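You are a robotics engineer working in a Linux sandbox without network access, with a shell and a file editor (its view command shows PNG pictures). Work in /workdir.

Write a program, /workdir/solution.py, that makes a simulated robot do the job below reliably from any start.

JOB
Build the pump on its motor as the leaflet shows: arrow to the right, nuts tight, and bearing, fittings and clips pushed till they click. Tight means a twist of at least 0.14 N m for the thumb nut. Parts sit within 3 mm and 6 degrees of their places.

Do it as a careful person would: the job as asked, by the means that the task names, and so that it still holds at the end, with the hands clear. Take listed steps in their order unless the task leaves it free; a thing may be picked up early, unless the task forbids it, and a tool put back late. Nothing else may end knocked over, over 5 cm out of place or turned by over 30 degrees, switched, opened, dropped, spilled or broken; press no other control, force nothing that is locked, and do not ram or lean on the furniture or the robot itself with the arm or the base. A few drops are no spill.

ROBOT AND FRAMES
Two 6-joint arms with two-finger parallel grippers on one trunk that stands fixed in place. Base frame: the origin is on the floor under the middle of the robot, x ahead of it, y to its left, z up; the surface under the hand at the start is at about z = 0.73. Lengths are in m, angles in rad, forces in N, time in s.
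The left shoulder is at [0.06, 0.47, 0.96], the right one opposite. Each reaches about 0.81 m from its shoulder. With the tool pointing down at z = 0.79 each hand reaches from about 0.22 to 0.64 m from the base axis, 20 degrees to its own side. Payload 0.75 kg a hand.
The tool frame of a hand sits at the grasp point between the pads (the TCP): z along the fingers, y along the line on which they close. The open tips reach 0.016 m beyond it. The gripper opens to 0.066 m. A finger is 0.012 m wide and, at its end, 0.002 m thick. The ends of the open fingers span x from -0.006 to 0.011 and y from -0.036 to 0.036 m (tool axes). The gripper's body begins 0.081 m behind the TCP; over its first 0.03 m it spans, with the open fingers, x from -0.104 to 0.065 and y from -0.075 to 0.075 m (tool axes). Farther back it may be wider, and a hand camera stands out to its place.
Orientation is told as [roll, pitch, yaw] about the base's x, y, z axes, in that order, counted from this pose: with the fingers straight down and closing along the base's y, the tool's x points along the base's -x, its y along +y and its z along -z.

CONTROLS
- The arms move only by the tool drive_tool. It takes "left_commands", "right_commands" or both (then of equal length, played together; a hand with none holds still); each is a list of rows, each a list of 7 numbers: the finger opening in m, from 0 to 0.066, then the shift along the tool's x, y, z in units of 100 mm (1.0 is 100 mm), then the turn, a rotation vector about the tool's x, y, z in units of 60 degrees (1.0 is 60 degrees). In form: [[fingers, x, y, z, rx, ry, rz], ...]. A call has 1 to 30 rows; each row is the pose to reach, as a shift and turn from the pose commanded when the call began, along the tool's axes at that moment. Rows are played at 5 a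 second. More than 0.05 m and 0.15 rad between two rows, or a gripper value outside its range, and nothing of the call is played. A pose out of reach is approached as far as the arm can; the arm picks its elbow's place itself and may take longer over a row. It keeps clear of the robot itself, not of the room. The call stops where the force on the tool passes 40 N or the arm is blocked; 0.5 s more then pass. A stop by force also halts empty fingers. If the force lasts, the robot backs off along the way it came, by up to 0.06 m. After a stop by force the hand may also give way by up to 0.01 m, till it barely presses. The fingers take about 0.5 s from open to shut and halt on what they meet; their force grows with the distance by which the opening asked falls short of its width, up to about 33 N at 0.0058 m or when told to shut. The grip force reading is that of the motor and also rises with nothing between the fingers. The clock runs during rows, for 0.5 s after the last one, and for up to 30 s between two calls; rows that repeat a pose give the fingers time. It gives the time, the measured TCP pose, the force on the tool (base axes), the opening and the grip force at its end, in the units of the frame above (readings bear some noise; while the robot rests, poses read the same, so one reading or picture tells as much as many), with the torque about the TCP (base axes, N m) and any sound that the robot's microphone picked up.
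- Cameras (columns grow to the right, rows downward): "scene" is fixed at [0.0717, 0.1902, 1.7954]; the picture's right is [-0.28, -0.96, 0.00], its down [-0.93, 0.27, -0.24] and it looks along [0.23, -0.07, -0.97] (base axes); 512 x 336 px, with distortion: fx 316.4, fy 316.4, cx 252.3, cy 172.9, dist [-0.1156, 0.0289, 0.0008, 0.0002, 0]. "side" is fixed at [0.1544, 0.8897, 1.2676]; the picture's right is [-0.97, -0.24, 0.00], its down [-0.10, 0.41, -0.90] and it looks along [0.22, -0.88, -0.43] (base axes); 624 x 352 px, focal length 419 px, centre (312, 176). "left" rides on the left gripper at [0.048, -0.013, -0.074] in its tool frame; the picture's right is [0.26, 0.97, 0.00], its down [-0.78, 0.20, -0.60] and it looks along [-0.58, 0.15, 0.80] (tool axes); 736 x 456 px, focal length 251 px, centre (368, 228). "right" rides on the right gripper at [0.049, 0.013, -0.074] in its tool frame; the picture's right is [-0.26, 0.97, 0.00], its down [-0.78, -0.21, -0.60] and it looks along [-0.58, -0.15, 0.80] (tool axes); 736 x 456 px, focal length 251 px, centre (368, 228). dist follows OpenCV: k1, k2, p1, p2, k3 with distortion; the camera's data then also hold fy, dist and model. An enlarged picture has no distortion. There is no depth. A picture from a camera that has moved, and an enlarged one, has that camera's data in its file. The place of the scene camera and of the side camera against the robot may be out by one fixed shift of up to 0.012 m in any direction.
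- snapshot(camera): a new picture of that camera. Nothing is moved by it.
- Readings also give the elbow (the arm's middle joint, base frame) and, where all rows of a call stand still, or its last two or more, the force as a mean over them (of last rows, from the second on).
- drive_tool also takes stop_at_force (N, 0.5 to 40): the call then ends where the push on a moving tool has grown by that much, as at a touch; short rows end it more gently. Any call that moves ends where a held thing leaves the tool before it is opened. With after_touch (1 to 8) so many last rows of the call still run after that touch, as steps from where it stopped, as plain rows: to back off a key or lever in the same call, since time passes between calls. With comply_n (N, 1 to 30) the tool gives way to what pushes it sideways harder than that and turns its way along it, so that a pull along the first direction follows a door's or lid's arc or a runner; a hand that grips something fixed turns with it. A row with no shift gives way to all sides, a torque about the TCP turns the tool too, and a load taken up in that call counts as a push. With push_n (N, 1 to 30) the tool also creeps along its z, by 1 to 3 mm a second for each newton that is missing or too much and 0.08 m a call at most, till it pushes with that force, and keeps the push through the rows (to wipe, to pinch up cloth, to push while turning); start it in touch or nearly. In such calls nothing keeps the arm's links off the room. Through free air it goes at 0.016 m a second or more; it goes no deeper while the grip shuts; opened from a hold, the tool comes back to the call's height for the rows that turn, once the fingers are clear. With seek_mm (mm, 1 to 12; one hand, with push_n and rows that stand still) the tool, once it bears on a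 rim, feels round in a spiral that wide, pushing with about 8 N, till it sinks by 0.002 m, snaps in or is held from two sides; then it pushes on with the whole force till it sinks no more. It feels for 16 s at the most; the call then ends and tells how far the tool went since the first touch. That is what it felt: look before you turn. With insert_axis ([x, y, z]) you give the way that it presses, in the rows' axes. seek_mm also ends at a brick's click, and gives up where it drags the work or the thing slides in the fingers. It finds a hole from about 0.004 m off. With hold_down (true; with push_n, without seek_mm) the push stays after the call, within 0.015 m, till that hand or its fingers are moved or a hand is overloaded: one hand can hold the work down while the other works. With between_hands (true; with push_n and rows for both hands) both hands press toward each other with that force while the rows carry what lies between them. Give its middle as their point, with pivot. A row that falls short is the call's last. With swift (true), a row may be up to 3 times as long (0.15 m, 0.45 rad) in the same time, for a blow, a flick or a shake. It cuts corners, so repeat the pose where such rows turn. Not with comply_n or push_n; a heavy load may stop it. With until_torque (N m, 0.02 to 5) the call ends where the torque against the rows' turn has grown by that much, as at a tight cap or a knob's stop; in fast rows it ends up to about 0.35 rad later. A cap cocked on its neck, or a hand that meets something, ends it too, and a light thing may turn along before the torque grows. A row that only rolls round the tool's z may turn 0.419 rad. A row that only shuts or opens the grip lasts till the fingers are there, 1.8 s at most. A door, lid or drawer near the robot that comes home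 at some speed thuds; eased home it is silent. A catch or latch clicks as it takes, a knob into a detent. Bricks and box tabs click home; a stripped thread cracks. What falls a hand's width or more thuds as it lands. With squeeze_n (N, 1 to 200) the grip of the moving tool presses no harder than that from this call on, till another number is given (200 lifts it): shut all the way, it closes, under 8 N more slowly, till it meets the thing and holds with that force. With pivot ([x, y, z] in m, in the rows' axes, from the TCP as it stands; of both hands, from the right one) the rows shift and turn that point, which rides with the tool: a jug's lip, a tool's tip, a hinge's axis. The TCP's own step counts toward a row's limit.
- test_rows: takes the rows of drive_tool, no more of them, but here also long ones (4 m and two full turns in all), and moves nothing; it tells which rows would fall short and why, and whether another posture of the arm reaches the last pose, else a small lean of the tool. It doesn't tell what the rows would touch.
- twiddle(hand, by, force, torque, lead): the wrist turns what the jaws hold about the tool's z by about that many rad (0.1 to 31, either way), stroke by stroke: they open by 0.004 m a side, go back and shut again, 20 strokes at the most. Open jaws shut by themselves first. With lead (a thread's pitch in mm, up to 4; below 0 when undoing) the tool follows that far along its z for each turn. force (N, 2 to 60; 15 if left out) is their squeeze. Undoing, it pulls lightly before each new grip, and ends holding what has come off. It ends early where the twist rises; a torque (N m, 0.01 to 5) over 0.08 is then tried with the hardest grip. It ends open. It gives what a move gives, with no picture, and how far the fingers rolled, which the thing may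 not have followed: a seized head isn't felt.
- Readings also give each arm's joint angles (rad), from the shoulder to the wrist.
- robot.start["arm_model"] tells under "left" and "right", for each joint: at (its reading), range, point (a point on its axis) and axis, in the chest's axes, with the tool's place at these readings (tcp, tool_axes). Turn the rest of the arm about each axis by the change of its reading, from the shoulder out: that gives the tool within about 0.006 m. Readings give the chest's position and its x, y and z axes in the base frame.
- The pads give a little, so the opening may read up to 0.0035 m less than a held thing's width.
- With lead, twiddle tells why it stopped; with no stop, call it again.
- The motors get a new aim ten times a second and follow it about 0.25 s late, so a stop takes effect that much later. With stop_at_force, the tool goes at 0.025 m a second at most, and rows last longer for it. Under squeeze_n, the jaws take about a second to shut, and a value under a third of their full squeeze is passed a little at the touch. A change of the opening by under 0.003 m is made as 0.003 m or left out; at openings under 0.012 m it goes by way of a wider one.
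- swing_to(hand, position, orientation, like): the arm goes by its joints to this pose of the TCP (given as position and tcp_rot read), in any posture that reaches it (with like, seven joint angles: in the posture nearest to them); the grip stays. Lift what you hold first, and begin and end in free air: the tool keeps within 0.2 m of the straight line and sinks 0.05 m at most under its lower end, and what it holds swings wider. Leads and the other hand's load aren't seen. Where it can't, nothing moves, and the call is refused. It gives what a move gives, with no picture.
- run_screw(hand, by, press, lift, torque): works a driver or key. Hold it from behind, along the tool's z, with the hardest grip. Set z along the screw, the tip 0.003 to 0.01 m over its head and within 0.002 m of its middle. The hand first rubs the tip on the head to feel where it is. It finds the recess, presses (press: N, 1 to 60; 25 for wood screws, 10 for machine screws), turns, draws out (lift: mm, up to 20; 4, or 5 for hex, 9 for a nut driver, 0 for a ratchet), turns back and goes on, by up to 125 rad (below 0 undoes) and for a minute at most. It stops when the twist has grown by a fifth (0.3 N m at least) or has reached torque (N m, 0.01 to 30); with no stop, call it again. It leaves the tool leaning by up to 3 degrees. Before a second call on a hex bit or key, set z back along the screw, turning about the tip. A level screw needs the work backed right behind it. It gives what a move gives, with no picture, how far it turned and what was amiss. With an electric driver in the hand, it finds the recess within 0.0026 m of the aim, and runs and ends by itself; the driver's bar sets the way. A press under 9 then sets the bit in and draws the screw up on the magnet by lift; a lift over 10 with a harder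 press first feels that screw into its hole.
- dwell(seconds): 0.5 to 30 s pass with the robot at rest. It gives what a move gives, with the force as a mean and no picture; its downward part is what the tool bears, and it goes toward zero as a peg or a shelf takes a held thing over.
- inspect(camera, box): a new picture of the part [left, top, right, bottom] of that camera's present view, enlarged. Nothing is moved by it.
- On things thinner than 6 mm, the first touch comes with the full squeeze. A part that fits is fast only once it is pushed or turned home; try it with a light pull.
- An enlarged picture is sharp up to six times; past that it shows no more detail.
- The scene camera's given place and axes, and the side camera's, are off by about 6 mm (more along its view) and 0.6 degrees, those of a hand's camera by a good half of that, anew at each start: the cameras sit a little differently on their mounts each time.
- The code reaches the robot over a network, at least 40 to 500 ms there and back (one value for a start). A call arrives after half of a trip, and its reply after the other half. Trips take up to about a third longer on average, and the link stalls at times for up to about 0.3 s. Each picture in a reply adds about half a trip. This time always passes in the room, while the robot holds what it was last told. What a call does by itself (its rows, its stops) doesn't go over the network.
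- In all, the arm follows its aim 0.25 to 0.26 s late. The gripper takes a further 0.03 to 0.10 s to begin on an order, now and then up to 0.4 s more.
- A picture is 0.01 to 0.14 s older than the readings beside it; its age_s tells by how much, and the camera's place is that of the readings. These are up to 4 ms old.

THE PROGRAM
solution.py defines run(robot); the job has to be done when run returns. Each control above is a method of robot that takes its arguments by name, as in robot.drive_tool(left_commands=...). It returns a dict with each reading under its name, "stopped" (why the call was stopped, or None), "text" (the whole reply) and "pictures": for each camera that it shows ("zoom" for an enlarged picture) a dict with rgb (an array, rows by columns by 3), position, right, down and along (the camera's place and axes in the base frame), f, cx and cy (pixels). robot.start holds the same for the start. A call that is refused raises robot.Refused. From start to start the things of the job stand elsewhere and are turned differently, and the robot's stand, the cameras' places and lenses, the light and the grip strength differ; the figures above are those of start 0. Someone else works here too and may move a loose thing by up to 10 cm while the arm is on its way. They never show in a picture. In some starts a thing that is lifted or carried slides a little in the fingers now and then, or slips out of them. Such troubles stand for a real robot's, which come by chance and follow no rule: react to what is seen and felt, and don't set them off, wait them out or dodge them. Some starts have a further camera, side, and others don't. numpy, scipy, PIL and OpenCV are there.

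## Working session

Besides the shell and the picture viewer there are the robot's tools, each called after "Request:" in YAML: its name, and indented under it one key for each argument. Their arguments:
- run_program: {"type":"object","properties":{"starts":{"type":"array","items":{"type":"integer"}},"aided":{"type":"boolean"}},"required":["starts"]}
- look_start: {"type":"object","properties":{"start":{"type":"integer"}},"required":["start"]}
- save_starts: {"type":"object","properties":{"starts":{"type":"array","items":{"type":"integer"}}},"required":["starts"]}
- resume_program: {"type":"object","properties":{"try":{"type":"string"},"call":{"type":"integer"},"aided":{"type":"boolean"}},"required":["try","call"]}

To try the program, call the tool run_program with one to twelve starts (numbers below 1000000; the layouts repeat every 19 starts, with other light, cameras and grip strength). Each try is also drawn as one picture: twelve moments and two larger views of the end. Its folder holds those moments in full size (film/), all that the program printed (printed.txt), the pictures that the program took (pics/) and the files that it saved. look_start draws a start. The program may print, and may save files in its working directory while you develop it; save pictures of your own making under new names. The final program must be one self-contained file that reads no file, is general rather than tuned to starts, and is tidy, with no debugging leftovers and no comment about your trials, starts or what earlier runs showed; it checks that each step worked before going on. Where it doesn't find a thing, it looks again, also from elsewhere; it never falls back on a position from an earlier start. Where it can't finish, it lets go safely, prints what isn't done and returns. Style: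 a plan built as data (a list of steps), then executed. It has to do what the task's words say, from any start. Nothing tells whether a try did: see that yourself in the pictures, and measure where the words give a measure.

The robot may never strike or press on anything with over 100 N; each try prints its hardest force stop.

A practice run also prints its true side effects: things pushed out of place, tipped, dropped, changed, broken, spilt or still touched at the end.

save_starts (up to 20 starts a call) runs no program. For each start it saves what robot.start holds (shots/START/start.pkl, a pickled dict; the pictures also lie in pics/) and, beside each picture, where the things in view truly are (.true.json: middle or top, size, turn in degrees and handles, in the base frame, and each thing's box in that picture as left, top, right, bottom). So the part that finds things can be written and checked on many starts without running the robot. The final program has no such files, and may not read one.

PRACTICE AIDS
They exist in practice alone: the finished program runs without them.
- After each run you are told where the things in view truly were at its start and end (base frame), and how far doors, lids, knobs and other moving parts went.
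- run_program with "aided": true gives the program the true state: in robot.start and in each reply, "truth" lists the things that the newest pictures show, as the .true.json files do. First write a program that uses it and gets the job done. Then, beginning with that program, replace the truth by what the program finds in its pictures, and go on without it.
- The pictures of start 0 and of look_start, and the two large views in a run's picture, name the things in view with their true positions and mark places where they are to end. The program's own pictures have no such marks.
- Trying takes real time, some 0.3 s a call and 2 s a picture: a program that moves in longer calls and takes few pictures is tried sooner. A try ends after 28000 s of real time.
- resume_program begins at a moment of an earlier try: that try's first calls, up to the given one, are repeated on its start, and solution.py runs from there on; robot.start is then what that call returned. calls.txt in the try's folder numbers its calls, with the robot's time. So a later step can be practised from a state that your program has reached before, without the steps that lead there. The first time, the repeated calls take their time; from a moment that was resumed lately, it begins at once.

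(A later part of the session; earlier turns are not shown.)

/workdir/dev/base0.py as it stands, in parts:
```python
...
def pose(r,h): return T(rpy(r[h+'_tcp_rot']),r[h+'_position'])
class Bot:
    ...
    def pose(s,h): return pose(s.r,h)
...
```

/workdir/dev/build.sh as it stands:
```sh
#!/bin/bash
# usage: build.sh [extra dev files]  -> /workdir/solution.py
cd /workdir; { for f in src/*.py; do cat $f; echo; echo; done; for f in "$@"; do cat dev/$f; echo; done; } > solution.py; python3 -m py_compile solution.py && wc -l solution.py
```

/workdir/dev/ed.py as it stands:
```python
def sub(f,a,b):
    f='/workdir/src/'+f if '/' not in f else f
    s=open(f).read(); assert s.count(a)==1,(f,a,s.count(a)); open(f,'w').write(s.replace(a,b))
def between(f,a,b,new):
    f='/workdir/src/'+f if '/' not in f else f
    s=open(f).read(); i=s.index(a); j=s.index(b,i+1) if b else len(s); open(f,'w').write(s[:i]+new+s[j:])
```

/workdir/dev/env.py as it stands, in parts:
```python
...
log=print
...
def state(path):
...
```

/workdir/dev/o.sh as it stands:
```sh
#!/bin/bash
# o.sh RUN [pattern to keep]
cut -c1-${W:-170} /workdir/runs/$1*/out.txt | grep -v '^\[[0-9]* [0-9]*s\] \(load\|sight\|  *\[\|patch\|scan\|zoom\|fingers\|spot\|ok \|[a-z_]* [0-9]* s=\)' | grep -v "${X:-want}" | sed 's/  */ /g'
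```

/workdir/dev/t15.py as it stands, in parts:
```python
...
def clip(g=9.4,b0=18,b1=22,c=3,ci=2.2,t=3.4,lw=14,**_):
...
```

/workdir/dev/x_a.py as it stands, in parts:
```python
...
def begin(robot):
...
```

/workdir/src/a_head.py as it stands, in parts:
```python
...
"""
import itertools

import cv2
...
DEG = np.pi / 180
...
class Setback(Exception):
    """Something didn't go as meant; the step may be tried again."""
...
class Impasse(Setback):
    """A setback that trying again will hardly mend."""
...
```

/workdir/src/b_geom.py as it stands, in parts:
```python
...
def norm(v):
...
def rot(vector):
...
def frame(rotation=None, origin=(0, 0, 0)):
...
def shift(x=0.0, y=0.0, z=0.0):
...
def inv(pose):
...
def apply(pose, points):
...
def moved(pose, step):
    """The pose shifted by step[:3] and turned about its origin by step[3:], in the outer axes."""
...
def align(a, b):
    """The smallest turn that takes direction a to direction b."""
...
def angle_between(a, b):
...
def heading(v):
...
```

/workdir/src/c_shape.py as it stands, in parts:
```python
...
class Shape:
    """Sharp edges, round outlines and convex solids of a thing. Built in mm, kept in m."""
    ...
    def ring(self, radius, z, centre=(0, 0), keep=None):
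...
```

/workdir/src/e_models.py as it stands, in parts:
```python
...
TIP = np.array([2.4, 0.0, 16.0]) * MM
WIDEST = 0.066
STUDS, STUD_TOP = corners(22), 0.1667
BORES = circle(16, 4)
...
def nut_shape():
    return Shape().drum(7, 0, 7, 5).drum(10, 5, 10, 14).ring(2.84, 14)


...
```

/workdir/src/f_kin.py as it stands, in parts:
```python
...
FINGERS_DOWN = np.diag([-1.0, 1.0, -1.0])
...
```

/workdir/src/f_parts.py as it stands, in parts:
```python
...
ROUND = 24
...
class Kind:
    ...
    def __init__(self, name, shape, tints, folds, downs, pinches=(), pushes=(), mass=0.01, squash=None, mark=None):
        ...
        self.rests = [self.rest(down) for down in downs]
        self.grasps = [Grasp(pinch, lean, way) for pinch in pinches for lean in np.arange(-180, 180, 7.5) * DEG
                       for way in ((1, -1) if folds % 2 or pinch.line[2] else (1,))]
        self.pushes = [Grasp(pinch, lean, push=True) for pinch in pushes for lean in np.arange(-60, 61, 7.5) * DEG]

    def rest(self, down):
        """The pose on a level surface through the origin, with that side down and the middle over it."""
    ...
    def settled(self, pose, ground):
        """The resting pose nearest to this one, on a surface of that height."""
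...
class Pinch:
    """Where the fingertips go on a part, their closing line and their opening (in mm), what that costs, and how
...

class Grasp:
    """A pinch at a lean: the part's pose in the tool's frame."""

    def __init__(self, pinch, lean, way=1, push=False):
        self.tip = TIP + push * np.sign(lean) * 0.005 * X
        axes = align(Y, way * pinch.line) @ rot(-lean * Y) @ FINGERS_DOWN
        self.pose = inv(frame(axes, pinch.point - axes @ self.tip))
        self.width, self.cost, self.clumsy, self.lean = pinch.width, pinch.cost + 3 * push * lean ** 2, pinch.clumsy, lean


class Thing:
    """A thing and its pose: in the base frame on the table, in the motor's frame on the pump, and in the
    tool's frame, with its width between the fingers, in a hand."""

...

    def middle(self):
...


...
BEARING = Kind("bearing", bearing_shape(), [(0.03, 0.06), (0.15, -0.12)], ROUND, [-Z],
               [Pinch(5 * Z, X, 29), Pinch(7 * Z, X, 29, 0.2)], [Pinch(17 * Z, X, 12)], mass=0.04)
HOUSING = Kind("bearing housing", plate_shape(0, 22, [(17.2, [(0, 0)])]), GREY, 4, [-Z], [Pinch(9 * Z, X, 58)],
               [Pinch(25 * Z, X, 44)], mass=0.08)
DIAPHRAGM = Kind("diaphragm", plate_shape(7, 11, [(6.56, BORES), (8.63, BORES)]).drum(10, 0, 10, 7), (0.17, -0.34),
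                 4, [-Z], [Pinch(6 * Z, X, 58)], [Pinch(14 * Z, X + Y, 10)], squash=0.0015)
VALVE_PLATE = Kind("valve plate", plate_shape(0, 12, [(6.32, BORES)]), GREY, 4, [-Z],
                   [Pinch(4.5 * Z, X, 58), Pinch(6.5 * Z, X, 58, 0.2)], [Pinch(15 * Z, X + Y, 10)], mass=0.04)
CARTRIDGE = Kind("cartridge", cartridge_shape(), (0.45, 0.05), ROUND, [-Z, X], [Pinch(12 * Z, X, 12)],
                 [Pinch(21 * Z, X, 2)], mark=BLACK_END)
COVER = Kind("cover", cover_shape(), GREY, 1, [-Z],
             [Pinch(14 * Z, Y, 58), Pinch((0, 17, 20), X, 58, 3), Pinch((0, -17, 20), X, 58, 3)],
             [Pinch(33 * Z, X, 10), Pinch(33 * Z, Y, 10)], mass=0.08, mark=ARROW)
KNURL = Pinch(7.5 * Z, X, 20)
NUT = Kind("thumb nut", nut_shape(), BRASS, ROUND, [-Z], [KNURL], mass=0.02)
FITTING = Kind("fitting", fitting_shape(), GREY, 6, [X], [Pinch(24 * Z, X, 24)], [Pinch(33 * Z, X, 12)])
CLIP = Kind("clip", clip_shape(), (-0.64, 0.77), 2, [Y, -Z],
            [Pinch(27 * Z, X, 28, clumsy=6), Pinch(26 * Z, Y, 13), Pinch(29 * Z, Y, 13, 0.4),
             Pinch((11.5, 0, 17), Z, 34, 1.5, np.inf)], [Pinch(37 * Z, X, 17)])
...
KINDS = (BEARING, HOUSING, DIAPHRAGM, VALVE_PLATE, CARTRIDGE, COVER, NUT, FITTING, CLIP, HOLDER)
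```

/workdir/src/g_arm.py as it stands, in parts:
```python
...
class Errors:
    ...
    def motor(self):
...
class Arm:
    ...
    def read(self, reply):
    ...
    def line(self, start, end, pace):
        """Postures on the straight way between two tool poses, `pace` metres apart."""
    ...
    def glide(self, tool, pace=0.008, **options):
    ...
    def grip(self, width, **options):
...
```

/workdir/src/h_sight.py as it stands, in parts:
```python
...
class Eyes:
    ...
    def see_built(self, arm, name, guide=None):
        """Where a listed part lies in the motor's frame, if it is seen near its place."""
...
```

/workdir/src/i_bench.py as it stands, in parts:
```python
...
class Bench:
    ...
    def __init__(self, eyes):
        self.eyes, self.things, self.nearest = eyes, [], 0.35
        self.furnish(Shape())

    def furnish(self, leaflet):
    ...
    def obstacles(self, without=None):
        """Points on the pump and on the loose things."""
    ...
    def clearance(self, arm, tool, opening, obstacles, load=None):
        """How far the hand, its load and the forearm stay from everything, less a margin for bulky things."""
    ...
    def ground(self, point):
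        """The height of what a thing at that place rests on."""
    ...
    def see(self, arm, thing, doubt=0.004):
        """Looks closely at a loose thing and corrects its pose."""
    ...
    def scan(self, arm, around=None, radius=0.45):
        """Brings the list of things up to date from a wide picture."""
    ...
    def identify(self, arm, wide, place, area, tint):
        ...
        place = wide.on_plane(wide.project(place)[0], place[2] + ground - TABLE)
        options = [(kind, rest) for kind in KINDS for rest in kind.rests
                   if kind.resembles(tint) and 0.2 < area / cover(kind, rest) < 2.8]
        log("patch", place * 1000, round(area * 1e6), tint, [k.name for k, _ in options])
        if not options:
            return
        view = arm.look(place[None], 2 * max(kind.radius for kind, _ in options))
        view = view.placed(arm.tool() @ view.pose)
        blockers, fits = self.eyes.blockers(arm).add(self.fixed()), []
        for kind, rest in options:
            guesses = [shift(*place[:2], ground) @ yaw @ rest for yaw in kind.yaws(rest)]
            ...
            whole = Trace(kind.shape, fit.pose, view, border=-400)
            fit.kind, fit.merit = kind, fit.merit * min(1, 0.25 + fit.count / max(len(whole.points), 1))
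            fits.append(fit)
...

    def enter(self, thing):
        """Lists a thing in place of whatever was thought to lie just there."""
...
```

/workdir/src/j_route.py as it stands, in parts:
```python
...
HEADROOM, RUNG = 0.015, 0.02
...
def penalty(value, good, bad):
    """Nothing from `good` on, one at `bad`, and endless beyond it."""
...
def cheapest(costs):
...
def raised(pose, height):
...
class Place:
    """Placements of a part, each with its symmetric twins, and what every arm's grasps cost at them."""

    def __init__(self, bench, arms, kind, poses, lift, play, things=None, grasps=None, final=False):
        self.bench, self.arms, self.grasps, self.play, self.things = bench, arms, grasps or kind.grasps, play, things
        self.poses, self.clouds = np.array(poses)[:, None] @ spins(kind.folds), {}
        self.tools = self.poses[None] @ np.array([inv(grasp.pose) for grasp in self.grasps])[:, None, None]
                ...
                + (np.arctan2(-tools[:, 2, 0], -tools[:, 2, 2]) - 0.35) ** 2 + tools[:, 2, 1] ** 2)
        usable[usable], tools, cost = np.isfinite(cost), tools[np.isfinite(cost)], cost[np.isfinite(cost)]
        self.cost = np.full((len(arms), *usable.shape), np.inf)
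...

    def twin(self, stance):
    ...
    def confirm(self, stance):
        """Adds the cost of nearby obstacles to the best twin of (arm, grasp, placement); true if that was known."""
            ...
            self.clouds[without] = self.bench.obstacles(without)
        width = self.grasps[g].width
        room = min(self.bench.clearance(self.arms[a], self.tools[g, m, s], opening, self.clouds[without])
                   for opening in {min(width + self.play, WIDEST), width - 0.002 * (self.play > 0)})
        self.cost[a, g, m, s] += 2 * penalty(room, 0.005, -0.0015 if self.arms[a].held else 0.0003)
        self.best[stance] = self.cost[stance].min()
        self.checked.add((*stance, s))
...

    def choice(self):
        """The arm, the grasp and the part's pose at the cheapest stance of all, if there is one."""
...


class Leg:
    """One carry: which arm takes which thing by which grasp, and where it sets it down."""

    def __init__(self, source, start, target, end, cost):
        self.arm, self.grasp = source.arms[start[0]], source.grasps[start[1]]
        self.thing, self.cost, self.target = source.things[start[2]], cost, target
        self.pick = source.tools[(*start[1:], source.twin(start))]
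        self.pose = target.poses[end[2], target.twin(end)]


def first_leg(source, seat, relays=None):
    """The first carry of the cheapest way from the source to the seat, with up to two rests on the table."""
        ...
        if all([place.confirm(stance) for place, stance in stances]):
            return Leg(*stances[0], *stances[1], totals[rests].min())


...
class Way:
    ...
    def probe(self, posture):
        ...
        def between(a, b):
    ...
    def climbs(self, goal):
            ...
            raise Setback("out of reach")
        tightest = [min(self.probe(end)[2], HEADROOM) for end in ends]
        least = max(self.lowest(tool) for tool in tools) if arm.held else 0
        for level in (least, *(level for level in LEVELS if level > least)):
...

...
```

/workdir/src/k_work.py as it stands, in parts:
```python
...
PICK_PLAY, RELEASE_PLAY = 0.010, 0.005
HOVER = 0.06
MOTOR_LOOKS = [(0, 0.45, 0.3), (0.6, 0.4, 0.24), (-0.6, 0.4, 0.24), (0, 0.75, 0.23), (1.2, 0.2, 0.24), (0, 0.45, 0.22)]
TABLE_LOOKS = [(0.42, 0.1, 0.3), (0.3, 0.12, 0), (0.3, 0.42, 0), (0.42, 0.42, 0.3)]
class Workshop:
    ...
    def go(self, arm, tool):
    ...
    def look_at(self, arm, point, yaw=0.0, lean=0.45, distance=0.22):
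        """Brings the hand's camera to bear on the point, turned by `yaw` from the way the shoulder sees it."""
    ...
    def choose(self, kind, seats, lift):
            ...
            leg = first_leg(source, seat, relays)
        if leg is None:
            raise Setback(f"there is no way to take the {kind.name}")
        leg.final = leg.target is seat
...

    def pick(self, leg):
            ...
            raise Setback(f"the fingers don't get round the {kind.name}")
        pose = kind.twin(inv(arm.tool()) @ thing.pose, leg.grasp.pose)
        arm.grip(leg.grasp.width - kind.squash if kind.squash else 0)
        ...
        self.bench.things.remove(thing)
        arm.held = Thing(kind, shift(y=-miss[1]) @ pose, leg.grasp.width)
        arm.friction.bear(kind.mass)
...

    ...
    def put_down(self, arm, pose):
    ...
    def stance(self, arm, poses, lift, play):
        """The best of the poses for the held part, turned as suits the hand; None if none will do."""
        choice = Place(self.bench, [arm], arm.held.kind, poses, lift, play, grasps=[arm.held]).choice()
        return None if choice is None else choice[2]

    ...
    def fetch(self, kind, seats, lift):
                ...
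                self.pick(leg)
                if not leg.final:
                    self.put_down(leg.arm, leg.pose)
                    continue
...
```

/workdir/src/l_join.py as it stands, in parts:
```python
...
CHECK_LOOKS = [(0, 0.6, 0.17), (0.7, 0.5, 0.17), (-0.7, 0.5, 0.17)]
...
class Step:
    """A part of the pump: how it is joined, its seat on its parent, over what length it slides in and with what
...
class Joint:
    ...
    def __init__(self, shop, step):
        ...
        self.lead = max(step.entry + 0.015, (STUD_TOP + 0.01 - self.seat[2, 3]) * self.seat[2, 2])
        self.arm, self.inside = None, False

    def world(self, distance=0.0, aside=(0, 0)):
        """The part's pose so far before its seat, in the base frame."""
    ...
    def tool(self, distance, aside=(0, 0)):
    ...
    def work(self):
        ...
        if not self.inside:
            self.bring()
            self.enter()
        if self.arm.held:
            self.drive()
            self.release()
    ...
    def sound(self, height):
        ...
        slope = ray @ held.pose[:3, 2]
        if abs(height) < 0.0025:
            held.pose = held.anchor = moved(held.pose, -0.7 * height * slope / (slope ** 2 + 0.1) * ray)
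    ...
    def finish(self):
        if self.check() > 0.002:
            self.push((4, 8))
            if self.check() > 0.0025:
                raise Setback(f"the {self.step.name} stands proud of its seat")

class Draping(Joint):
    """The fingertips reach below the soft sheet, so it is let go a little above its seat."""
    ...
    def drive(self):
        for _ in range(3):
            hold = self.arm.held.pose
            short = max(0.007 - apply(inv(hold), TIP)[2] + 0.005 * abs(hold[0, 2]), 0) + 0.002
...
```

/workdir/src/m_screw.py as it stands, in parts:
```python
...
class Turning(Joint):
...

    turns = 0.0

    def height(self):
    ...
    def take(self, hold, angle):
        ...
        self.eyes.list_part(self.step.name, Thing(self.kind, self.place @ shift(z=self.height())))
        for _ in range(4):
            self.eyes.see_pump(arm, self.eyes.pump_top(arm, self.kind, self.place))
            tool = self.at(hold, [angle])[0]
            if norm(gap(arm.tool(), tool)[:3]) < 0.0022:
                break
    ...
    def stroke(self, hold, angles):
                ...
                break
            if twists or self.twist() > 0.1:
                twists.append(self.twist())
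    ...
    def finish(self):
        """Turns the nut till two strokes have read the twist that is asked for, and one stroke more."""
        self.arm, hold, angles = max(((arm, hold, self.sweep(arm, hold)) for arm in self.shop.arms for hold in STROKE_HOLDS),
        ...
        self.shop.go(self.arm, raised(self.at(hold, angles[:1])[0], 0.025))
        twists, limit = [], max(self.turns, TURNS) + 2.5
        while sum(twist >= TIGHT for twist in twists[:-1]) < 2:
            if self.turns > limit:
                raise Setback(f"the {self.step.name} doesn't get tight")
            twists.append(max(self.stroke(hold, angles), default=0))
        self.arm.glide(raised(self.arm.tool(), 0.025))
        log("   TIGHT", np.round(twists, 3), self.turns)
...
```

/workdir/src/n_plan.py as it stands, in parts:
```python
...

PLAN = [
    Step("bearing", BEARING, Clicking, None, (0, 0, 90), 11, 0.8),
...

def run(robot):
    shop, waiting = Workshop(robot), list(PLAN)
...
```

```bash
cd /workdir; cat > dev/t55.py <<'EOF'
exec(open('/workdir/dev/env.py').read())
w=state('/workdir/runs/044_start12/state_setback3.pkl')
for t in w.bench.things: print(t.kind.name,t.middle()*1000,round(angle_between(t.pose[:3,2],Z)/DEG))
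print(w.errors.motor()[:3,3], w.bench.furniture.hulls[1]*1000)
j=PLAN[7].joint(w,PLAN[7]); kind=CARTRIDGE
things=[t for t in w.bench.things if t.kind is kind]
poses=[kind.settled(t.pose,w.bench.ground(t.middle())) for t in things]
src=Place(w.bench,w.arms,kind,poses,HOVER*Z,PICK_PLAY,things)
ob=w.bench.obstacles(things[0]); out=[]
for a,g,m,s in zip(*np.nonzero(np.isfinite(src.cost))):
    T=src.tools[g,m,s]
    r=[w.bench.clearance(w.arms[a],raised(T,h),.022,ob) for h in (0,.03,.06,.09)]
    out.append((min(r),a,round(src.grasps[g].lean/DEG),round(heading(-T[:3,0])/DEG),round(src.cost[a,g,m,s],2),np.round(np.array(r)*1000)))
out.sort(key=lambda x:-x[0]); print(len(out))
for o in out[:12]: print(o)
seat=Place(w.bench,w.arms,kind,w.errors.motor()@j.places,j.lead*Z,RELEASE_PLAY,final=True)
ob=w.bench.obstacles()
for g,gr in enumerate(seat.grasps):
    for a in (0,1):
        r=[(min(w.bench.clearance(w.arms[a],seat.tools[g,0,s],o,ob) for o in (.017,.010))*1000,seat.cost[a,g,0,s]) for s in range(24) if np.isfinite(seat.cost[a,g,0,s])]
        if r and g%2==0: print(a,round(gr.lean/DEG),np.round(sorted(r)[::-1][:4],1).tolist())
EOF
python3 dev/t55.py; grep -n 'SETBACK\|WRONG\|MISSING\|EXTRA' runs/044_start12/out.txt | head
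```

```text
cover [519.622  27.261 743.951] 1
clip [ 561.957 -189.883  744.09 ] 1
thumb nut [465.07  -89.207 736.867] 0
clip [407.735 -55.653 734.066] 91
fitting [ 330.976 -106.502  743.903] 90
thumb nut [278.17   73.756 738.605] 2
thumb nut [302.829 -44.769 737.43 ] 2
thumb nut [378.068  30.656 737.016] 2
holder [413.859 416.295 736.276] 0
cartridge [562.678 103.669 736.858] 0
fitting [434.027 593.152 743.505] 90
[0.463 0.156 0.732] [[665.872 -40.457 730.   ]
 [621.552 381.22  730.   ]
 [817.04  -24.569 993.   ]
 [772.72  397.109 993.   ]
 [834.941 -22.687 730.   ]
 [790.621 398.99  730.   ]]
77
(-0.003734604376004351, np.int64(0), 15, 17, np.float64(1.63), array([-4.,  2.,  6., 11.]))
(-0.005826026303259991, np.int64(0), -15, -163, np.float64(1.63), array([-6., -2.,  6., 11.]))
(-0.006533100563111178, np.int64(0), 15, -58, np.float64(0.1), array([-7., -4., -1., 12.]))
(-0.006754789282391107, np.int64(0), 15, 2, np.float64(0.38), array([-7., -7., -4., -2.]))
(-0.009955189786631045, np.int64(0), 15, -73, np.float64(0.38), array([-10.,  -6.,  -2.,   9.]))
(-0.009970261586449845, np.int64(0), 22, -58, np.float64(0.02), array([-10.,  -9.,  -7.,   0.]))
(-0.01041430448687292, np.int64(0), -15, -178, np.float64(0.69), array([-10.,  -7.,  -3.,   8.]))
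(-0.011383467854739964, np.int64(0), 15, -88, np.float64(1.84), array([-11., -10.,  -6.,  13.]))
(-0.011430852278138764, np.int64(0), -15, 92, np.float64(1.46), array([-11., -10.,  -6.,  13.]))
(-0.011527664202311032, np.int64(0), 22, -88, np.float64(0.25), array([-12., -10.,  -6.,  12.]))
(-0.011527664202311143, np.int64(0), -30, 92, np.float64(0.89), array([-12., -11.,  -6.,   4.]))
(-0.011527664202311143, np.int64(0), 30, -88, np.float64(0.13), array([-12., -11.,  -6.,   7.]))
0 -90 [[-2.5, 4.5], [-3.6, 4.9], [-3.6, 4.3], [-3.8, 5.9]]
1 -90 [[-4.3, 5.0], [-4.4, 5.4], [-4.7, 5.1]]
0 -75 [[-1.8, 3.5], [-2.1, 3.8], [-2.1, 3.3], [-2.9, 3.9]]
1 -75 [[-2.8, 3.8], [-3.6, 3.4], [-3.8, 3.4], [-4.3, 4.1]]
0 -60 [[-0.2, 2.5], [-0.3, 2.3], [-0.6, 2.8], [-0.7, 2.9]]
1 -60 [[-2.4, 2.7], [-3.9, 2.8], [-4.1, 2.5], [-4.9, 3.0]]
0 -45 [[0.5, 1.6], [-0.4, 2.2], [-1.2, 1.4], [-1.7, 1.6]]
1 -45 [[-2.2, 2.6], [-5.8, 2.4]]
0 -30 [[-0.3, 0.9], [-0.3, 1.0], [-0.7, 0.9], [-0.9, 0.8]]
0 -15 [[0.5, 0.5], [0.5, 0.4], [0.5, 0.5], [0.3, 0.4]]
0 0 [[3.6, 0.2], [2.7, 0.5], [2.6, 0.1], [2.5, 0.2]]
0 15 [[1.4, 0.0], [1.2, 0.1], [0.9, 0.0], [0.8, 0.0]]
0 30 [[0.2, 0.1], [-0.1, 0.1], [-0.2, 0.1], [-0.5, 0.2]]
0 45 [[0.1, 0.5], [-0.3, 1.0], [-0.5, 0.5], [-0.9, 0.4]]
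1 45 [[-0.9, 1.0]]
0 60 [[0.2, 1.1], [-0.5, 1.5], [-0.9, 0.9], [-1.2, 0.7]]
1 60 [[-2.4, 1.1], [-3.7, 1.4], [-4.1, 1.0], [-5.6, 1.4]]
0 75 [[-0.6, 1.8], [-0.7, 1.5], [-0.8, 2.8], [-0.8, 2.6]]
1 75 [[-2.3, 2.1], [-3.8, 1.6], [-3.8, 1.6], [-4.7, 2.4]]
0 90 [[-2.5, 2.8], [-3.6, 2.2], [-4.4, 2.1], [-4.4, 3.0]]
1 90 [[-4.3, 2.9], [-4.4, 2.9], [-4.7, 3.2]]
156:[95 139s] EXTRA clip [ 561.96 -189.88  744.09]
157:[95 139s] EXTRA holder [413.86 416.3  736.28]
175:[107 159s] SETBACK the bearing isn't in the fingers
481:[344 653s] SETBACK there is no way to take the cartridge
484:[345 656s] SETBACK there is no way to take the cartridge
487:[346 658s] SETBACK there is no way to take the cartridge
490:[347 661s] SETBACK there is no way to take the cartridge
493:[348 663s] SETBACK there is no way to take the cartridge
496:[349 665s] SETBACK there is no way to take the cartridge
```

```bash
cd /workdir; X='want\|mark\|BEND' W=150 dev/o.sh 044_start12 | awk '/STEP bearing$/,/STEP cartridge 1/' | grep -v '   J \| J \[' | head -50; X='want\|mark\|BEND' W=130 dev/o.sh 044_start0 | awk '/STEP fitting 1/,/STEP clip 2/' | cut -c1-75
```

```text
[95 139s] STEP bearing
[95 141s] LEG bearing left 38 True 1.48 [309.6 253.75 736.51] [463.78 155.4 822.24]
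[103 154s] miss [14.94 -1.19 20.81]
[105 156s] miss [-0.42 0.54 -0.14]
[106 158s] grip 0.0278 32.0
[107 159s] ROBOT drive_tool stopped in row 7 (left hand): the held thing left the tool; the commanded pose is now the measured one []
[107 159s] SETBACK the bearing isn't in the fingers
[108 160s] SAVED setback1 call 108 clock None
[113 169s] LEG bearing left 38 True 1.48 [309.75 256.07 738.34] [463.47 155.58 822.54]
[119 177s] miss [14.75 0.12 20.39]
[121 179s] miss [ 0.49 1.56 -1.32]
[123 181s] miss [ 0.34 -1.02 0.24]
[124 182s] grip 0.0274 32.0
[126 185s] held [ 0.15 0.97 -0.39 -0.11 -0.23 0.08] [ 0.49 -0.09 -0.15 0.11 -0.25 -0.09]
[151 232s] ROBOT drive_tool None [('heard', 'snap')]
[155 237s] CHECK bearing [ 0.15 0.19 0.7 0.23 -0.2 0. ]
[156 237s] SAVED bearing call 156 clock None
[156 237s] STEP bearing housing
[156 237s] LEG bearing housing left 15 True 0.12 [338.42 133.82 739.58] [463.23 155.66 822.64]
[162 246s] miss [ 7.09 0.43 24.11]
[164 248s] miss [ 0.61 -0.42 -1.12]
[165 249s] grip 0.0573 31.9
[167 252s] held [ 0.16 0.32 -0.08 0.02 0.07 0.03] [ 0.77 -0.1 -1.2 0.1 0.1 0.12]
[180 275s] CHECK bearing housing [ 0.51 -0.25 0.4 -0.29 -0.09 -0.09]
[181 276s] SAVED bearing_housing call 181 clock None
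[181 276s] STEP diaphragm
[181 276s] LEG diaphragm left -7 True 0.92 [655.73 448.3 734.48] [463.18 155.86 842.22]
[188 288s] miss [-2.71 -1.04 21.27]
[190 289s] miss [-0.79 -0.54 -0.3 ]
[191 290s] ROBOT drive_tool stopped in row 3 (left hand): the held thing left the tool; the commanded pose is now the measured one []
[191 290s] grip 0.0562 0.8
[193 294s] held [-0.78 0.41 1.36 1.22 -1.12 0.57] [-1.58 -0.12 1.05 1.15 -1.26 0.54]
[205 324s] CHECK diaphragm [ 0.83 -0.18 1.06 0.09 0.22 0.27]
[206 325s] SAVED diaphragm call 206 clock None
[206 325s] STEP valve plate
[206 325s] LEG valve plate left 0 True 0.38 [328.95 617.6 737.95] [462.83 156.06 848.17]
[212 333s] miss [-1.68 -0.27 26.05]
[214 335s] miss [-0.44 0.59 0.95]
[215 336s] grip 0.057 32.2
[217 339s] held [ 0.02 -0.85 -0.04 0.1 -0.01 -0.03] [-0.41 -0.25 0.91 -0. 0.07 0.21]
[231 369s] CHECK valve plate [-0.47 0.14 1.3 0.03 -0.06 -0.55]
[232 369s] SAVED valve_plate call 232 clock None
[232 369s] STEP cartridge 1
[1119 2416s] STEP fitting 1
[1119 2416s] LEG fitting right -82 True 0.87 [ 308.45 -244.69 744.9 ] [457.
[1125 2424s] miss [ 1.2 -11.8 20.63]
[1127 2427s] miss [-1.31 0.05 -0.26]
[1128 2428s] grip 0.0227 33.2
[1130 2432s] held [ 0.16 0.02 0.1 -0.08 -0.08 0.08] [-1.15 0.04 -0.23 -0.05
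[1132 2440s] J [ 0.4 0.1 25.4 -0.3 -0.3 -0.1] F [ 0. 0. -1.] [([0.459, -0.0
[1134 2443s] J [-0.5 1.1 16.2 0.1 0.1 0. ] F [ 0. -0. -1.] [([0.46, -0.074,
[1136 2445s] J [ 0.4 0.1 15.3 0.2 0.1 -0.1] F [1. 0. 0.] [([0.459, -0.073, 
[1138 2452s] J [-0.8 1. 7.7 0.8 0. -0.2] F [ 0. -1. 0.] [([0.46, -0.065, 0.
[1140 2464s] J [-0.6 2. 7. 1. 0.1 -0.4] F [-2. -4. 4.] [([0.46, -0.065, 0.8
[1142 2475s] J [-0.5 1.9 6.8 0.9 0.4 -0.6] F [-6. -7. -3.] [([0.46, -0.064,
[1144 2485s] J [ 0.4 1.6 0.2 -0.5 -0. 0.1] F [ 4. -1. -5.] [([0.459, -0.058
[1146 2496s] J [0.2 2. 0.6 3.8 0.2 0.1] F [ -1. -12. -13.] [([0.459, -0.058
[1148 2508s] J [-0. 1.3 0.3 0.4 0.1 0.2] F [ 2. -13. -4.] [([0.46, -0.058, 
[1150 2519s] J [0. 1.5 0.1 1.2 0. 0.1] F [ 1. -17. -5.] [([0.46, -0.058, 0.
[1151 2527s] ROBOT drive_tool None [('heard', 'snap')]
[1155 2538s] CHECK fitting 1 [ 1.08 -0.69 -0.15 0. 0.31 0.09]
[1156 2539s] SAVED fitting_1 call 1156 clock None
[1156 2539s] STEP fitting 2
[1156 2539s] LEG fitting left -98 True 3.0 [501.41 253.2 744.71] [457.04 30
[1163 2550s] miss [ -1.53 -12.34 21.8 ]
[1165 2552s] miss [ 0.39 -0.62 0.55]
[1166 2554s] grip 0.0227 33.1
[1168 2557s] held [ 0. 0.45 0.21 0.5 -0.04 0. ] [ 0.39 -0.09 0.8 0.52 0.06 
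[1170 2563s] J [ 2.8 -2.2 27.5 -0.2 -0.4 -0.1] F [-1. 1. -0.] [([0.46, 0.08
[1172 2566s] J [ 0.3 1. 26.1 0.4 0.1 -0.1] F [-1. 2. -0.] [([0.46, 0.083, 0
[1174 2569s] J [-1. 2. 15.5 0.1 0.2 0.3] F [ 0. 0. -1.] [([0.459, 0.072, 0.
[1176 2571s] J [ 0.4 1. 15.8 0.2 -0.1 -0.2] F [-2. 1. -0.] [([0.46, 0.073, 
[1178 2573s] J [ 1.1 1.1 13.6 -0.4 0. -0.3] F [ 0. 0. -0.] [([0.46, 0.071, 
[1180 2576s] J [-0.7 0.2 16.9 0.4 0.1 0.1] F [-1. 1. -1.] [([0.458, 0.074, 
[1182 2581s] J [-0.4 -0.1 6.1 0. 0. 0.3] F [ 0. -1. -0.] [([0.459, 0.063, 0
[1184 2591s] J [-0.4 0.9 1.3 0.4 -0.2 0.2] F [-3. 2. -0.] [([0.459, 0.059, 
[1186 2601s] J [-0.4 1.2 0.8 0.6 -0.1 0.3] F [-0. 6. -1.] [([0.459, 0.058, 
[1188 2610s] J [-0.3 1.1 0.6 0.4 -0.1 0.2] F [ 2. 10. -2.] [([0.459, 0.058,
[1189 2617s] ROBOT drive_tool None [('heard', 'snap')]
[1193 2626s] CHECK fitting 2 [-0.84 -0.16 0.38 -0.13 -0.41 0.69]
[1194 2626s] SAVED fitting_2 call 1194 clock None
[1194 2626s] STEP clip 1
[1194 2627s] LEG clip right 52 False 5.35 [ 457.22 -251.41 734.18] [273. -9
[1201 2636s] miss [-15.37 0.11 21.71]
[1203 2639s] miss [ 0.92 -0.94 0.57]
[1204 2640s] grip 0.0269 33.2
[1206 2642s] held [ 0.28 0.85 -0.27 0.11 1.02 -0.26] [ 1.12 -0.13 0.4 0.29 
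[1212 2658s] LEG clip right 7 True 1.74 [273.13 -95.38 747.92] [457.38 -39.
[1219 2668s] miss [ 4.08 1.84 24.94]
[1221 2670s] miss [-0.02 0.1 -0.02]
[1222 2671s] grip 0.0123 32.7
[1224 2673s] held [ 0.22 -0.11 0.11 0.52 0.94 0.28] [0.23 0.09 0.09 0.37 0.
[1226 2682s] J [-9.7 -5.3 42.6 0.2 4. 0.2] F [2. 4. 0.] []
[1228 2684s] J [-0.7 -0.7 42.6 -0. 0.3 -0.4] F [-2. -2. -1.] []
[1230 2689s] J [ 0.7 -1. 18.2 -0.3 -0.2 -0.3] F [-0. -0. -2.] []
[1232 2692s] J [-1.1 0.4 19.6 0.1 0. -0.1] F [-2. -2. -1.] []
[1234 2695s] J [-0.2 0.1 20.6 -0.2 -0.2 0. ] F [-3. -3. -0.] []
[1236 2703s] J [-1.5 1.3 8.1 -0.3 1.2 0.3] F [-1. -0. 4.] []
[1238 2716s] J [-0.9 2. 7.7 0.6 1.1 -0. ] F [-4. -2. 9.] []
[1240 2726s] J [-1.2 0.1 -0.3 -0.5 1. 0.9] F [1. 2. 9.] []
[1241 2733s] ROBOT drive_tool None [('heard', 'snap')]
[1245 2743s] CHECK clip 1 [-0.46 -0.03 -0.85 0.1 0.84 -0.04]
[1246 2744s] SAVED clip_1 call 1246 clock None
[1246 2744s] STEP clip 2
```

```bash
cd /workdir/runs/044_start12; ls fits/*clip*; grep -B2 ' clip [0-9]* s=' out.txt | cut -c1-160; python3 ../../dev/mont.py ../../dev/m.png 3 0.62 1.0 $(ls fits/*clip* | head -3)
```

```text
fits/0019_clip.jpg
fits/0026_clip.jpg
[49 75s] patch [ 568.91 -192.48  738.  ] 1359 [-0.42  0.6 ] ['clip', 'clip']
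[50 76s]      [('clip', 0.28), ('clip', 0.75)]
[50 76s] clip 19 s=0.75 z=1.1 n=193 [ 562.19 -190.01  727.09]
--
[57 85s] patch [404.6  -56.07 738.  ] 1554 [-0.38  0.58] ['clip', 'clip']
[58 86s]      [('clip', 0.81), ('clip', 0.39)]
[58 86s] clip 26 s=0.82 z=0.9 n=157 [424.54 -53.12 734.29]
```

View /workdir/dev/m.png

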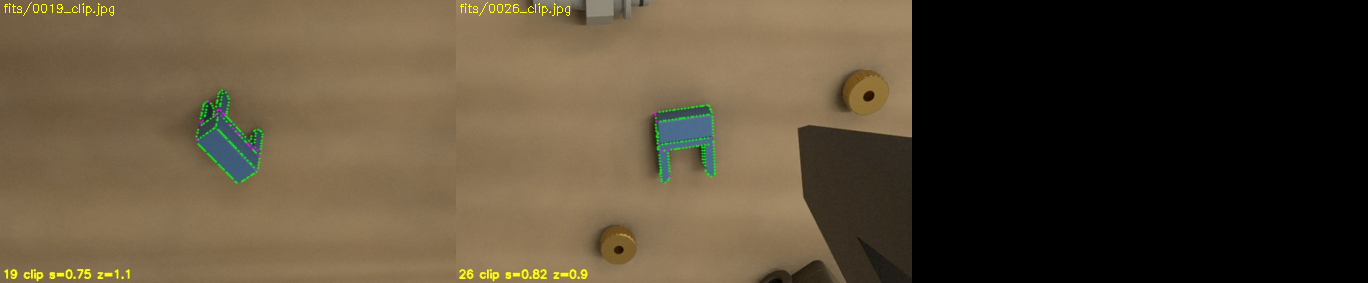

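```bash
cd /workdir; cat > /tmp/e2.py <<'EOF'
import sys; sys.path.insert(0,'/workdir/dev')
from ed import *
sub('a_head.py','import itertools\n','import contextlib\nimport itertools\n')
# kinds
between('f_parts.py','        self.grasps = [Grasp(pinch, lean, way)','        self.pushes =','''        ways = [(pinch, way) for pinch in pinches for way in ((1, -1) if folds % 2 or pinch.line[2] else (1,))]
        self.grasps = [Grasp(pinch, lean, way) for pinch, way in ways for lean in np.arange(-180, 180, 7.5) * DEG]
        self.makeshifts = [Grasp(pinch, lean, way, aside) for pinch, way in ways
                           for lean in np.arange(-180, 180, 3.75) * DEG for aside in (0, -0.003, 0.003)]
''')
between('f_parts.py','class Grasp:','class Thing:','''class Grasp:
    """A pinch at a lean, perhaps with the part nearer to one finger: the part's pose in the tool's frame."""

    def __init__(self, pinch, lean, way=1, aside=0.0, push=False):
        self.tip = TIP + push * np.sign(lean) * 0.005 * X + aside * Y
        axes = align(Y, way * pinch.line) @ rot(-lean * Y) @ FINGERS_DOWN
        self.pose = inv(frame(axes, pinch.point - axes @ self.tip))
        self.width, self.clumsy, self.lean = pinch.width, pinch.clumsy, lean
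        self.cost = pinch.cost + 3 * push * lean ** 2 + 100 * abs(aside)


''')
sub('f_parts.py','ROUND, [-Z, X], [Pinch(12','ROUND, [-Z, X, Z], [Pinch(12')
sub('f_parts.py','BRASS, ROUND, [-Z], [KNURL]','BRASS, ROUND, [-Z, X, Z], [KNURL]')
sub('f_parts.py','2, [Y, -Z],','2, [Y, -Z, X, Z],')
sub('e_models.py','.ring(2.84, 14)','.ring(2.84, 14).ring(2.84, 0)')
# bench
sub('i_bench.py','''        self.eyes, self.things, self.nearest = eyes, [], 0.35
        self.furnish(Shape())
''','''        self.eyes, self.things, self.shunned, self.nearest = eyes, [], [], 0.35
        self.furnish(Shape())

    @contextlib.contextmanager
    def attempt(self, tool):
        """A pose of the tool at which something goes wrong is shunned from then on."""
        self.shunned.append(tool)
        yield
        self.shunned.pop()
''')
sub('i_bench.py','''        options = [(kind, rest) for kind in KINDS for rest in kind.rests
''','''        options = [(kind, rest, 0.96 ** rank) for kind in KINDS for rank, rest in enumerate(kind.rests)
''')
sub('i_bench.py','[k.name for k, _ in options]','[k.name for k, *_ in options]')
sub('i_bench.py','for kind, _ in options))','for kind, *_ in options))')
sub('i_bench.py','for kind, rest in options:','for kind, rest, usual in options:')
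sub('i_bench.py','kind, fit.merit * min(1,','kind, usual * fit.merit * min(1,')
# route
between('j_route.py','    def __init__(self, bench, arms, kind, poses','        self.poses, self.clouds','''    def __init__(self, bench, arms, kind, poses, lift, play, things=None, grasps=None, final=False, daring=0.0):
        self.bench, self.arms, self.grasps, self.play, self.things = bench, arms, grasps or kind.grasps, play, things
        self.approach = [*(lift * k / 3 for k in (1, 2, 3)), *(lift + 0.025 * k * Z for k in (1, 2, 3, 4))]
        self.daring = daring
''')
sub('j_route.py','''        usable[usable], tools, cost =''','''        for bad in bench.shunned:
            cost += 1.5 * ((np.linalg.norm(tools[:, :3, 3] - bad[:3, 3], axis=1) < 0.02)
                           & ((tools[:, :3, :3] * bad[:3, :3]).sum(axis=(1, 2)) > 2.8))
        usable[usable], tools, cost =''')
between('j_route.py','        width = self.grasps[g].width\n','        self.best[stance] =','''        width, room = self.grasps[g].width, np.inf
        for offset, play in [(0 * Z, -0.002), *((offset, self.play) for offset in (0 * Z, *self.approach))]:
            if room > -self.daring:
                room = min(room, self.bench.clearance(self.arms[a], moved(self.tools[g, m, s], offset),
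                                                      min(width + play, WIDEST), self.clouds[without]))
        self.cost[a, g, m, s] += (2 + 2000 * self.daring) * penalty(room, 0.005, 0.0003 - self.daring)
''')
between('j_route.py','class Leg:','def first_leg','''class Leg:
    """One carry: which arm takes which thing by which grasp, and where it rests it if it can't go to its seat."""

    def __init__(self, arm, grasp, pose, thing, rest=None, cost=0.0, daring=0.0):
        self.arm, self.grasp, self.pick, self.thing = arm, grasp, pose @ inv(grasp.pose), thing
        self.rest, self.cost, self.daring = rest, cost, daring


''')
sub('j_route.py','''            return Leg(*stances[0], *stances[1], totals[rests].min())
''','''            (_, start), (_, end) = stances[:2]
            return Leg(*source.describe(start), source.things[start[2]], relays.describe(end)[2] if rests else None,
                       totals[rests].min())
''')
between('j_route.py','    def choice(self):','class Leg:','''    def describe(self, stance):
        """The stance's arm, grasp and pose of the part."""
        return self.arms[stance[0]], self.grasps[stance[1]], self.poses[stance[2], self.twin(stance)]

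    def choice(self):
        """The cheapest stance of all, if there is one."""
        while np.isfinite(self.best.min()):
            stance = cheapest(self.best + np.array([grasp.cost for grasp in self.grasps])[:, None])
            if self.confirm(stance):
                return self.describe(stance)
        return None


''')
sub('j_route.py','''        tightest = [min(self.probe(end)[2], HEADROOM) for end in ends]
''','''        tightest = np.clip([self.probe(end)[2] for end in ends], (-1, 0), HEADROOM)
''')
# work
between('k_work.py','        if leg is None:\n            raise Setback(f"there is no way','        pose = kind.twin(inv(arm.tool())','''        leg = leg or self.makeshift(things[0], poses[0])
        log("LEG", kind.name, leg.arm.side, round(leg.grasp.lean / DEG), leg.rest is None or leg.rest[:3, 2:].T,
            round(leg.cost, 2), leg.thing.middle() * 1000, leg.daring)
        return leg

    def makeshift(self, thing, pose):
        """A way to get an ill-placed thing out at all, though the hand may brush what is beside it."""
        choice = Place(self.bench, self.arms, thing.kind, [pose], HOVER * Z, PICK_PLAY, [thing],
                       thing.kind.makeshifts, daring=DARING).choice()
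        if choice is None:
            self.bench.things.remove(thing)
            raise Impasse(f"there is no way to take the {thing.kind.name}")
        return Leg(*choice, thing, daring=DARING)

    def reach_round(self, leg):
        """Brings the open fingers round the thing; gives how far it is off their middle."""
        arm, thing, kind = leg.arm, leg.thing, leg.thing.kind
        hold = inv(kind.settled(thing.pose, self.bench.ground(thing.middle()))) @ leg.pick
        self.go(arm, raised(leg.pick, HOVER))
        arm.grip(leg.grasp.width + PICK_PLAY)
        self.bench.scan(arm, around=thing.middle(), radius=0.15)
        if thing not in self.bench.things:
            raise Setback(f"the {kind.name} has been moved")
        self.bench.see(arm, thing)
        if self.bench.clearance(arm, thing.pose @ hold, arm.opening, self.bench.obstacles(thing)) < -0.002 - leg.daring:
            raise Setback(f"something is in the way of the {kind.name}")
        for height in (0.025, 0, 0, 0):
            if arm.glide(raised(thing.pose @ hold, height)):
                raise Setback(f"the hand was stopped on its way to the {kind.name}")
            self.bench.see(arm, thing, 0.002)
            miss = apply(inv(arm.tool()) @ thing.pose @ hold, TIP) - TIP
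            log("   miss", miss * 1000)
            if np.all(np.abs(miss) < (0.0015, 0.002, 0.0012)) or not height and norm(miss) > 0.012:
                break
        if np.any(np.abs(miss) > 0.004):
            raise Setback(f"the fingers don't get round the {kind.name}")
        return miss[1] + leg.grasp.tip[1]

    def pick(self, leg):
        arm, thing, kind = leg.arm, leg.thing, leg.thing.kind
        with self.bench.attempt(leg.pick):
            aside = self.reach_round(leg)
''')
sub('k_work.py','shift(y=-miss[1]) @ pose','shift(y=-aside) @ pose')
sub('k_work.py','''                if not leg.final:
                    self.put_down(leg.arm, leg.pose)''','''                if leg.rest is not None:
                    self.put_down(leg.arm, leg.rest)''')
sub('k_work.py','grasps=[arm.held]).choice()','grasps=[arm.held],\n                       daring=0.0018).choice()')
sub('k_work.py','HOVER = 0.06\n','HOVER, DARING = 0.06, 0.005\n')
# joints
sub('l_join.py','''        self.arm, self.inside = None, False
''','''        self.arm, self.inside = shop.arms[0], step.name in self.eyes.built
''')
sub('l_join.py','''            self.bring()
            self.enter()
''','''            self.bring()
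            with self.shop.bench.attempt(self.tool(self.short)):
                self.enter()
''')
sub('l_join.py','''class Draping(Joint):''','''class Pressing(Joint):
    """A snug part with no room for the fingers beside it: it is set into its bore and pushed home from above."""

    short, loose = 0.003, False

    def drive(self):
        self.loose = True

    def finish(self):
        if self.loose:
            self.check()
            self.push((4, 8))
            self.loose = False
        super().finish()


class Draping(Joint):''')
sub('l_join.py','''            self.push((4, 8))
            if self.check() > 0.0025:''','''            self.push((4, 8, 14))
            if self.check() > 0.0025:''')
between('m_screw.py','        twists, limit = [], max','        self.arm.glide(raised(self.arm.tool(), 0.025))','''        twists, limit = [], max(self.turns, TURNS) + 2.5
        while sum(twist >= TIGHT for twist in twists[-3:]) < 2:
            if self.turns > limit:
                raise Setback(f"the {self.step.name} doesn't get tight")
            twists.append(max(self.stroke(hold, angles), default=0))
''')
sub('m_screw.py','till two strokes have read the twist that is asked for, and one stroke more.','till two strokes out of three have read the twist that is asked for.')
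sub('m_screw.py','if twists or self.twist() > 0.1:','if twists or self.twist() > 0.1 and self.turns > TURNS - 1:')
sub('m_screw.py','    turns = 0.0\n','    turns = TURNS\n')
sub('m_screw.py','''        for _ in range(4):
            self.eyes.see_pump''','''        for _ in range(3):
            self.eyes.see_pump''')
sub('m_screw.py','< 0.0022:','< 0.0025:')
between('n_plan.py','PLAN = [','def run(','''CARTRIDGES = [Step(f"cartridge {k + 1}", CARTRIDGE, Pressing, "valve plate", (*bore, 4), 8, 0.9)
              for k, bore in enumerate(BORES[[0, 1, 3, 2]])]
NUTS = [Step(f"thumb nut {k + 1}", NUT, Turning, None, (*STUDS[stud], 158), 9, 0.8)
        for k, stud in enumerate((0, 2, 1, 3))]

# A step that comes up a second time goes over a part that its neighbours may have loosened.
PLAN = [
    Step("bearing", BEARING, Clicking, None, (0, 0, 90), 11, 0.8),
    Step("bearing housing", HOUSING, Joint, None, (0, 0, 90), 77, 1.1),
    Step("diaphragm", DIAPHRAGM, Draping, None, (0, 0, 105), 55, 1.1),
    Step("valve plate", VALVE_PLATE, Joint, None, (0, 0, 116), 51, 1.1),
    *CARTRIDGES,
    *CARTRIDGES[:-1],
    Step("cover", COVER, Joint, None, (0, 0, 128), 39, 1.1, rot(-90 * DEG * Z)),
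    *NUTS,
    *NUTS,
    *(Step(f"fitting {k + 1}", FITTING, Clicking, "cover", (30 * s, 0, 15), 10, 0.7, align(Z, s * X), (0, 30))
      for k, s in enumerate((1, -1))),
    *(Step(f"clip {k + 1}", CLIP, Clicking, "cover", (40 * s, 0, 6), 13, 0.5, rot(90 * DEG * Z))
      for k, s in enumerate((1, -1))),
]


''')
EOF
python3 /tmp/e2.py; cat dev/t44.py; sed -n '/def check/,/def push/p' src/l_join.py | head -5
```

```text
from env import *
M=pickle.load(open('motors.pkl','rb'))
TN={'drive bearing':BEARING,'bearing housing':HOUSING,'pump diaphragm':DIAPHRAGM,'valve plate':VALVE_PLATE,'valve cartridge':CARTRIDGE,'pump cover':COVER,'thumb nut':NUT,'port fitting':FITTING,'port clip':CLIP}
class R: pass
def world(s):
    r=R(); r.start=pickle.load(open(f'../shots/{s}/start.pkl','rb')); w=Workshop(r); w.errors.motor_guess=shift(*M[s][:2,3],MOTOR_FOOT)
    b=w.bench; b.furnish(Shape().add(LEAFLET,shift(M[s][0,3]+.225,M[s][1,3],TABLE)))
    for t in truth(s):
        if t['name'] not in TN: continue
        k=TN[t['name']]; rest=k.rests[0] if k not in(CARTRIDGE,CLIP) else k.rests[(t['tilt']==90)==(k is CARTRIDGE)]
        b.things.append(Thing(k,shift(*t['centre'][:2],t['foot_top_z'][0] if t['foot_top_z'][0]>.73 else TABLE)@turn((t['yaw']-(90 if k is CLIP and rest is k.rests[0] else 0))*DEG*Z)@rest))
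    return w
def lean(arm,tool): return f'{np.arctan2(-tool[2,0],-tool[2,2])/DEG:.0f}/{np.arcsin(tool[2,1])/DEG:.0f}'
if __name__=='__main__':
  which=eval(sys.argv[1])
  for s in map(int,sys.argv[2:]):
    w=world(s); b=w.bench; out=[]; t0=time.time(); __import__('env').log=lambda *a:None
    for i,step in enumerate(PLAN):
        j=step.joint(w,step); k=step.kind; th=[t for t in b.things if t.kind is k]; leg=None
        if not th:
            th=[Thing(k,shift(.4,-.3 if M[s][1,3]<.1 else -.1,TABLE)@k.rests[0])]; b.things+=th
        if i in which:
          txt=k.name.split()[-1][:4]+':'
          for n in range(4):
            try: leg=w.choose(k,w.errors.motor()@j.places@shift(z=j.short),j.world()[:3,2]*j.lead)
            except Setback as e: txt+='FAIL'; leg=None; break
            txt+=f'{leg.arm.side[0]}{lean(leg.arm,leg.pick)}'
            if leg.final: txt+=f'>{lean(leg.arm,leg.pose@inv(leg.grasp.pose))}={leg.cost:.1f}'; break
            leg.thing.pose=leg.pose; txt+='>>'
          if k is NUT and leg:
            txt+=f'[{len(j.sweep(leg.arm,leg.grasp.pose))*7} '+' '.join(f'{max(len(j.sweep(a,H)) for a in w.arms)*7}' for H in STROKE_HOLDS)+']'
          out.append(txt)
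        b.things.remove(leg.thing if leg else th[0]); w.eyes.list_part(step.name,Thing(k,j.place))
        if i in which and k.pushes:
            c=Place(b,w.arms,k,[j.world()],.02*j.world()[:3,2],0,grasps=k.pushes).choice()
            out.append('(nopush)' if c is None else f'({c[0].side[0]}{lean(c[0],c[2]@inv(c[1].pose))} w{c[1].width*1000:.0f})')
    print(s,M[s][:2,3].round(2),' '.join(out),f'{time.time()-t0:.0f}s',flush=True)
    def check(self):
        """Lists the part where it is seen, from elsewhere if need be; gives its distance from the seat."""
        name = self.step.name
        for look in (None, *CHECK_LOOKS):
            if look:
```

```bash
cd /workdir; cat > /tmp/e3.py <<'EOF'
import sys; sys.path.insert(0,'/workdir/dev')
from ed import *
sub('l_join.py','''        self.arm, self.inside = shop.arms[0], step.name in self.eyes.built
''','''        self.arm = min(shop.arms, key=lambda arm: norm((arm.tool() - self.world())[:3, 3]))
        self.inside = step.name in self.eyes.built
''')
sub('l_join.py','''        for look in (None, *CHECK_LOOKS):
            if look:
                self.shop.look_at(self.arm, self.world()[:3, 3], *look)
            seen = self.eyes.see_built(self.arm, name, self.step.parent)
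''','''        for arm, look in [(self.arm, None), *((arm, look) for look in CHECK_LOOKS for arm in self.shop.arms)]:
            if look:
                self.shop.look_at(arm, self.world()[:3, 3], *look)
            seen = self.eyes.see_built(arm, name, self.step.parent)
''')
EOF
python3 /tmp/e3.py; cat > dev/x_s.py <<'EOF'
def run(robot):
    w=begin(robot)
EOF
dev/build.sh hook.py x_a.py x_s.py
```

```text
2378 solution.py
```

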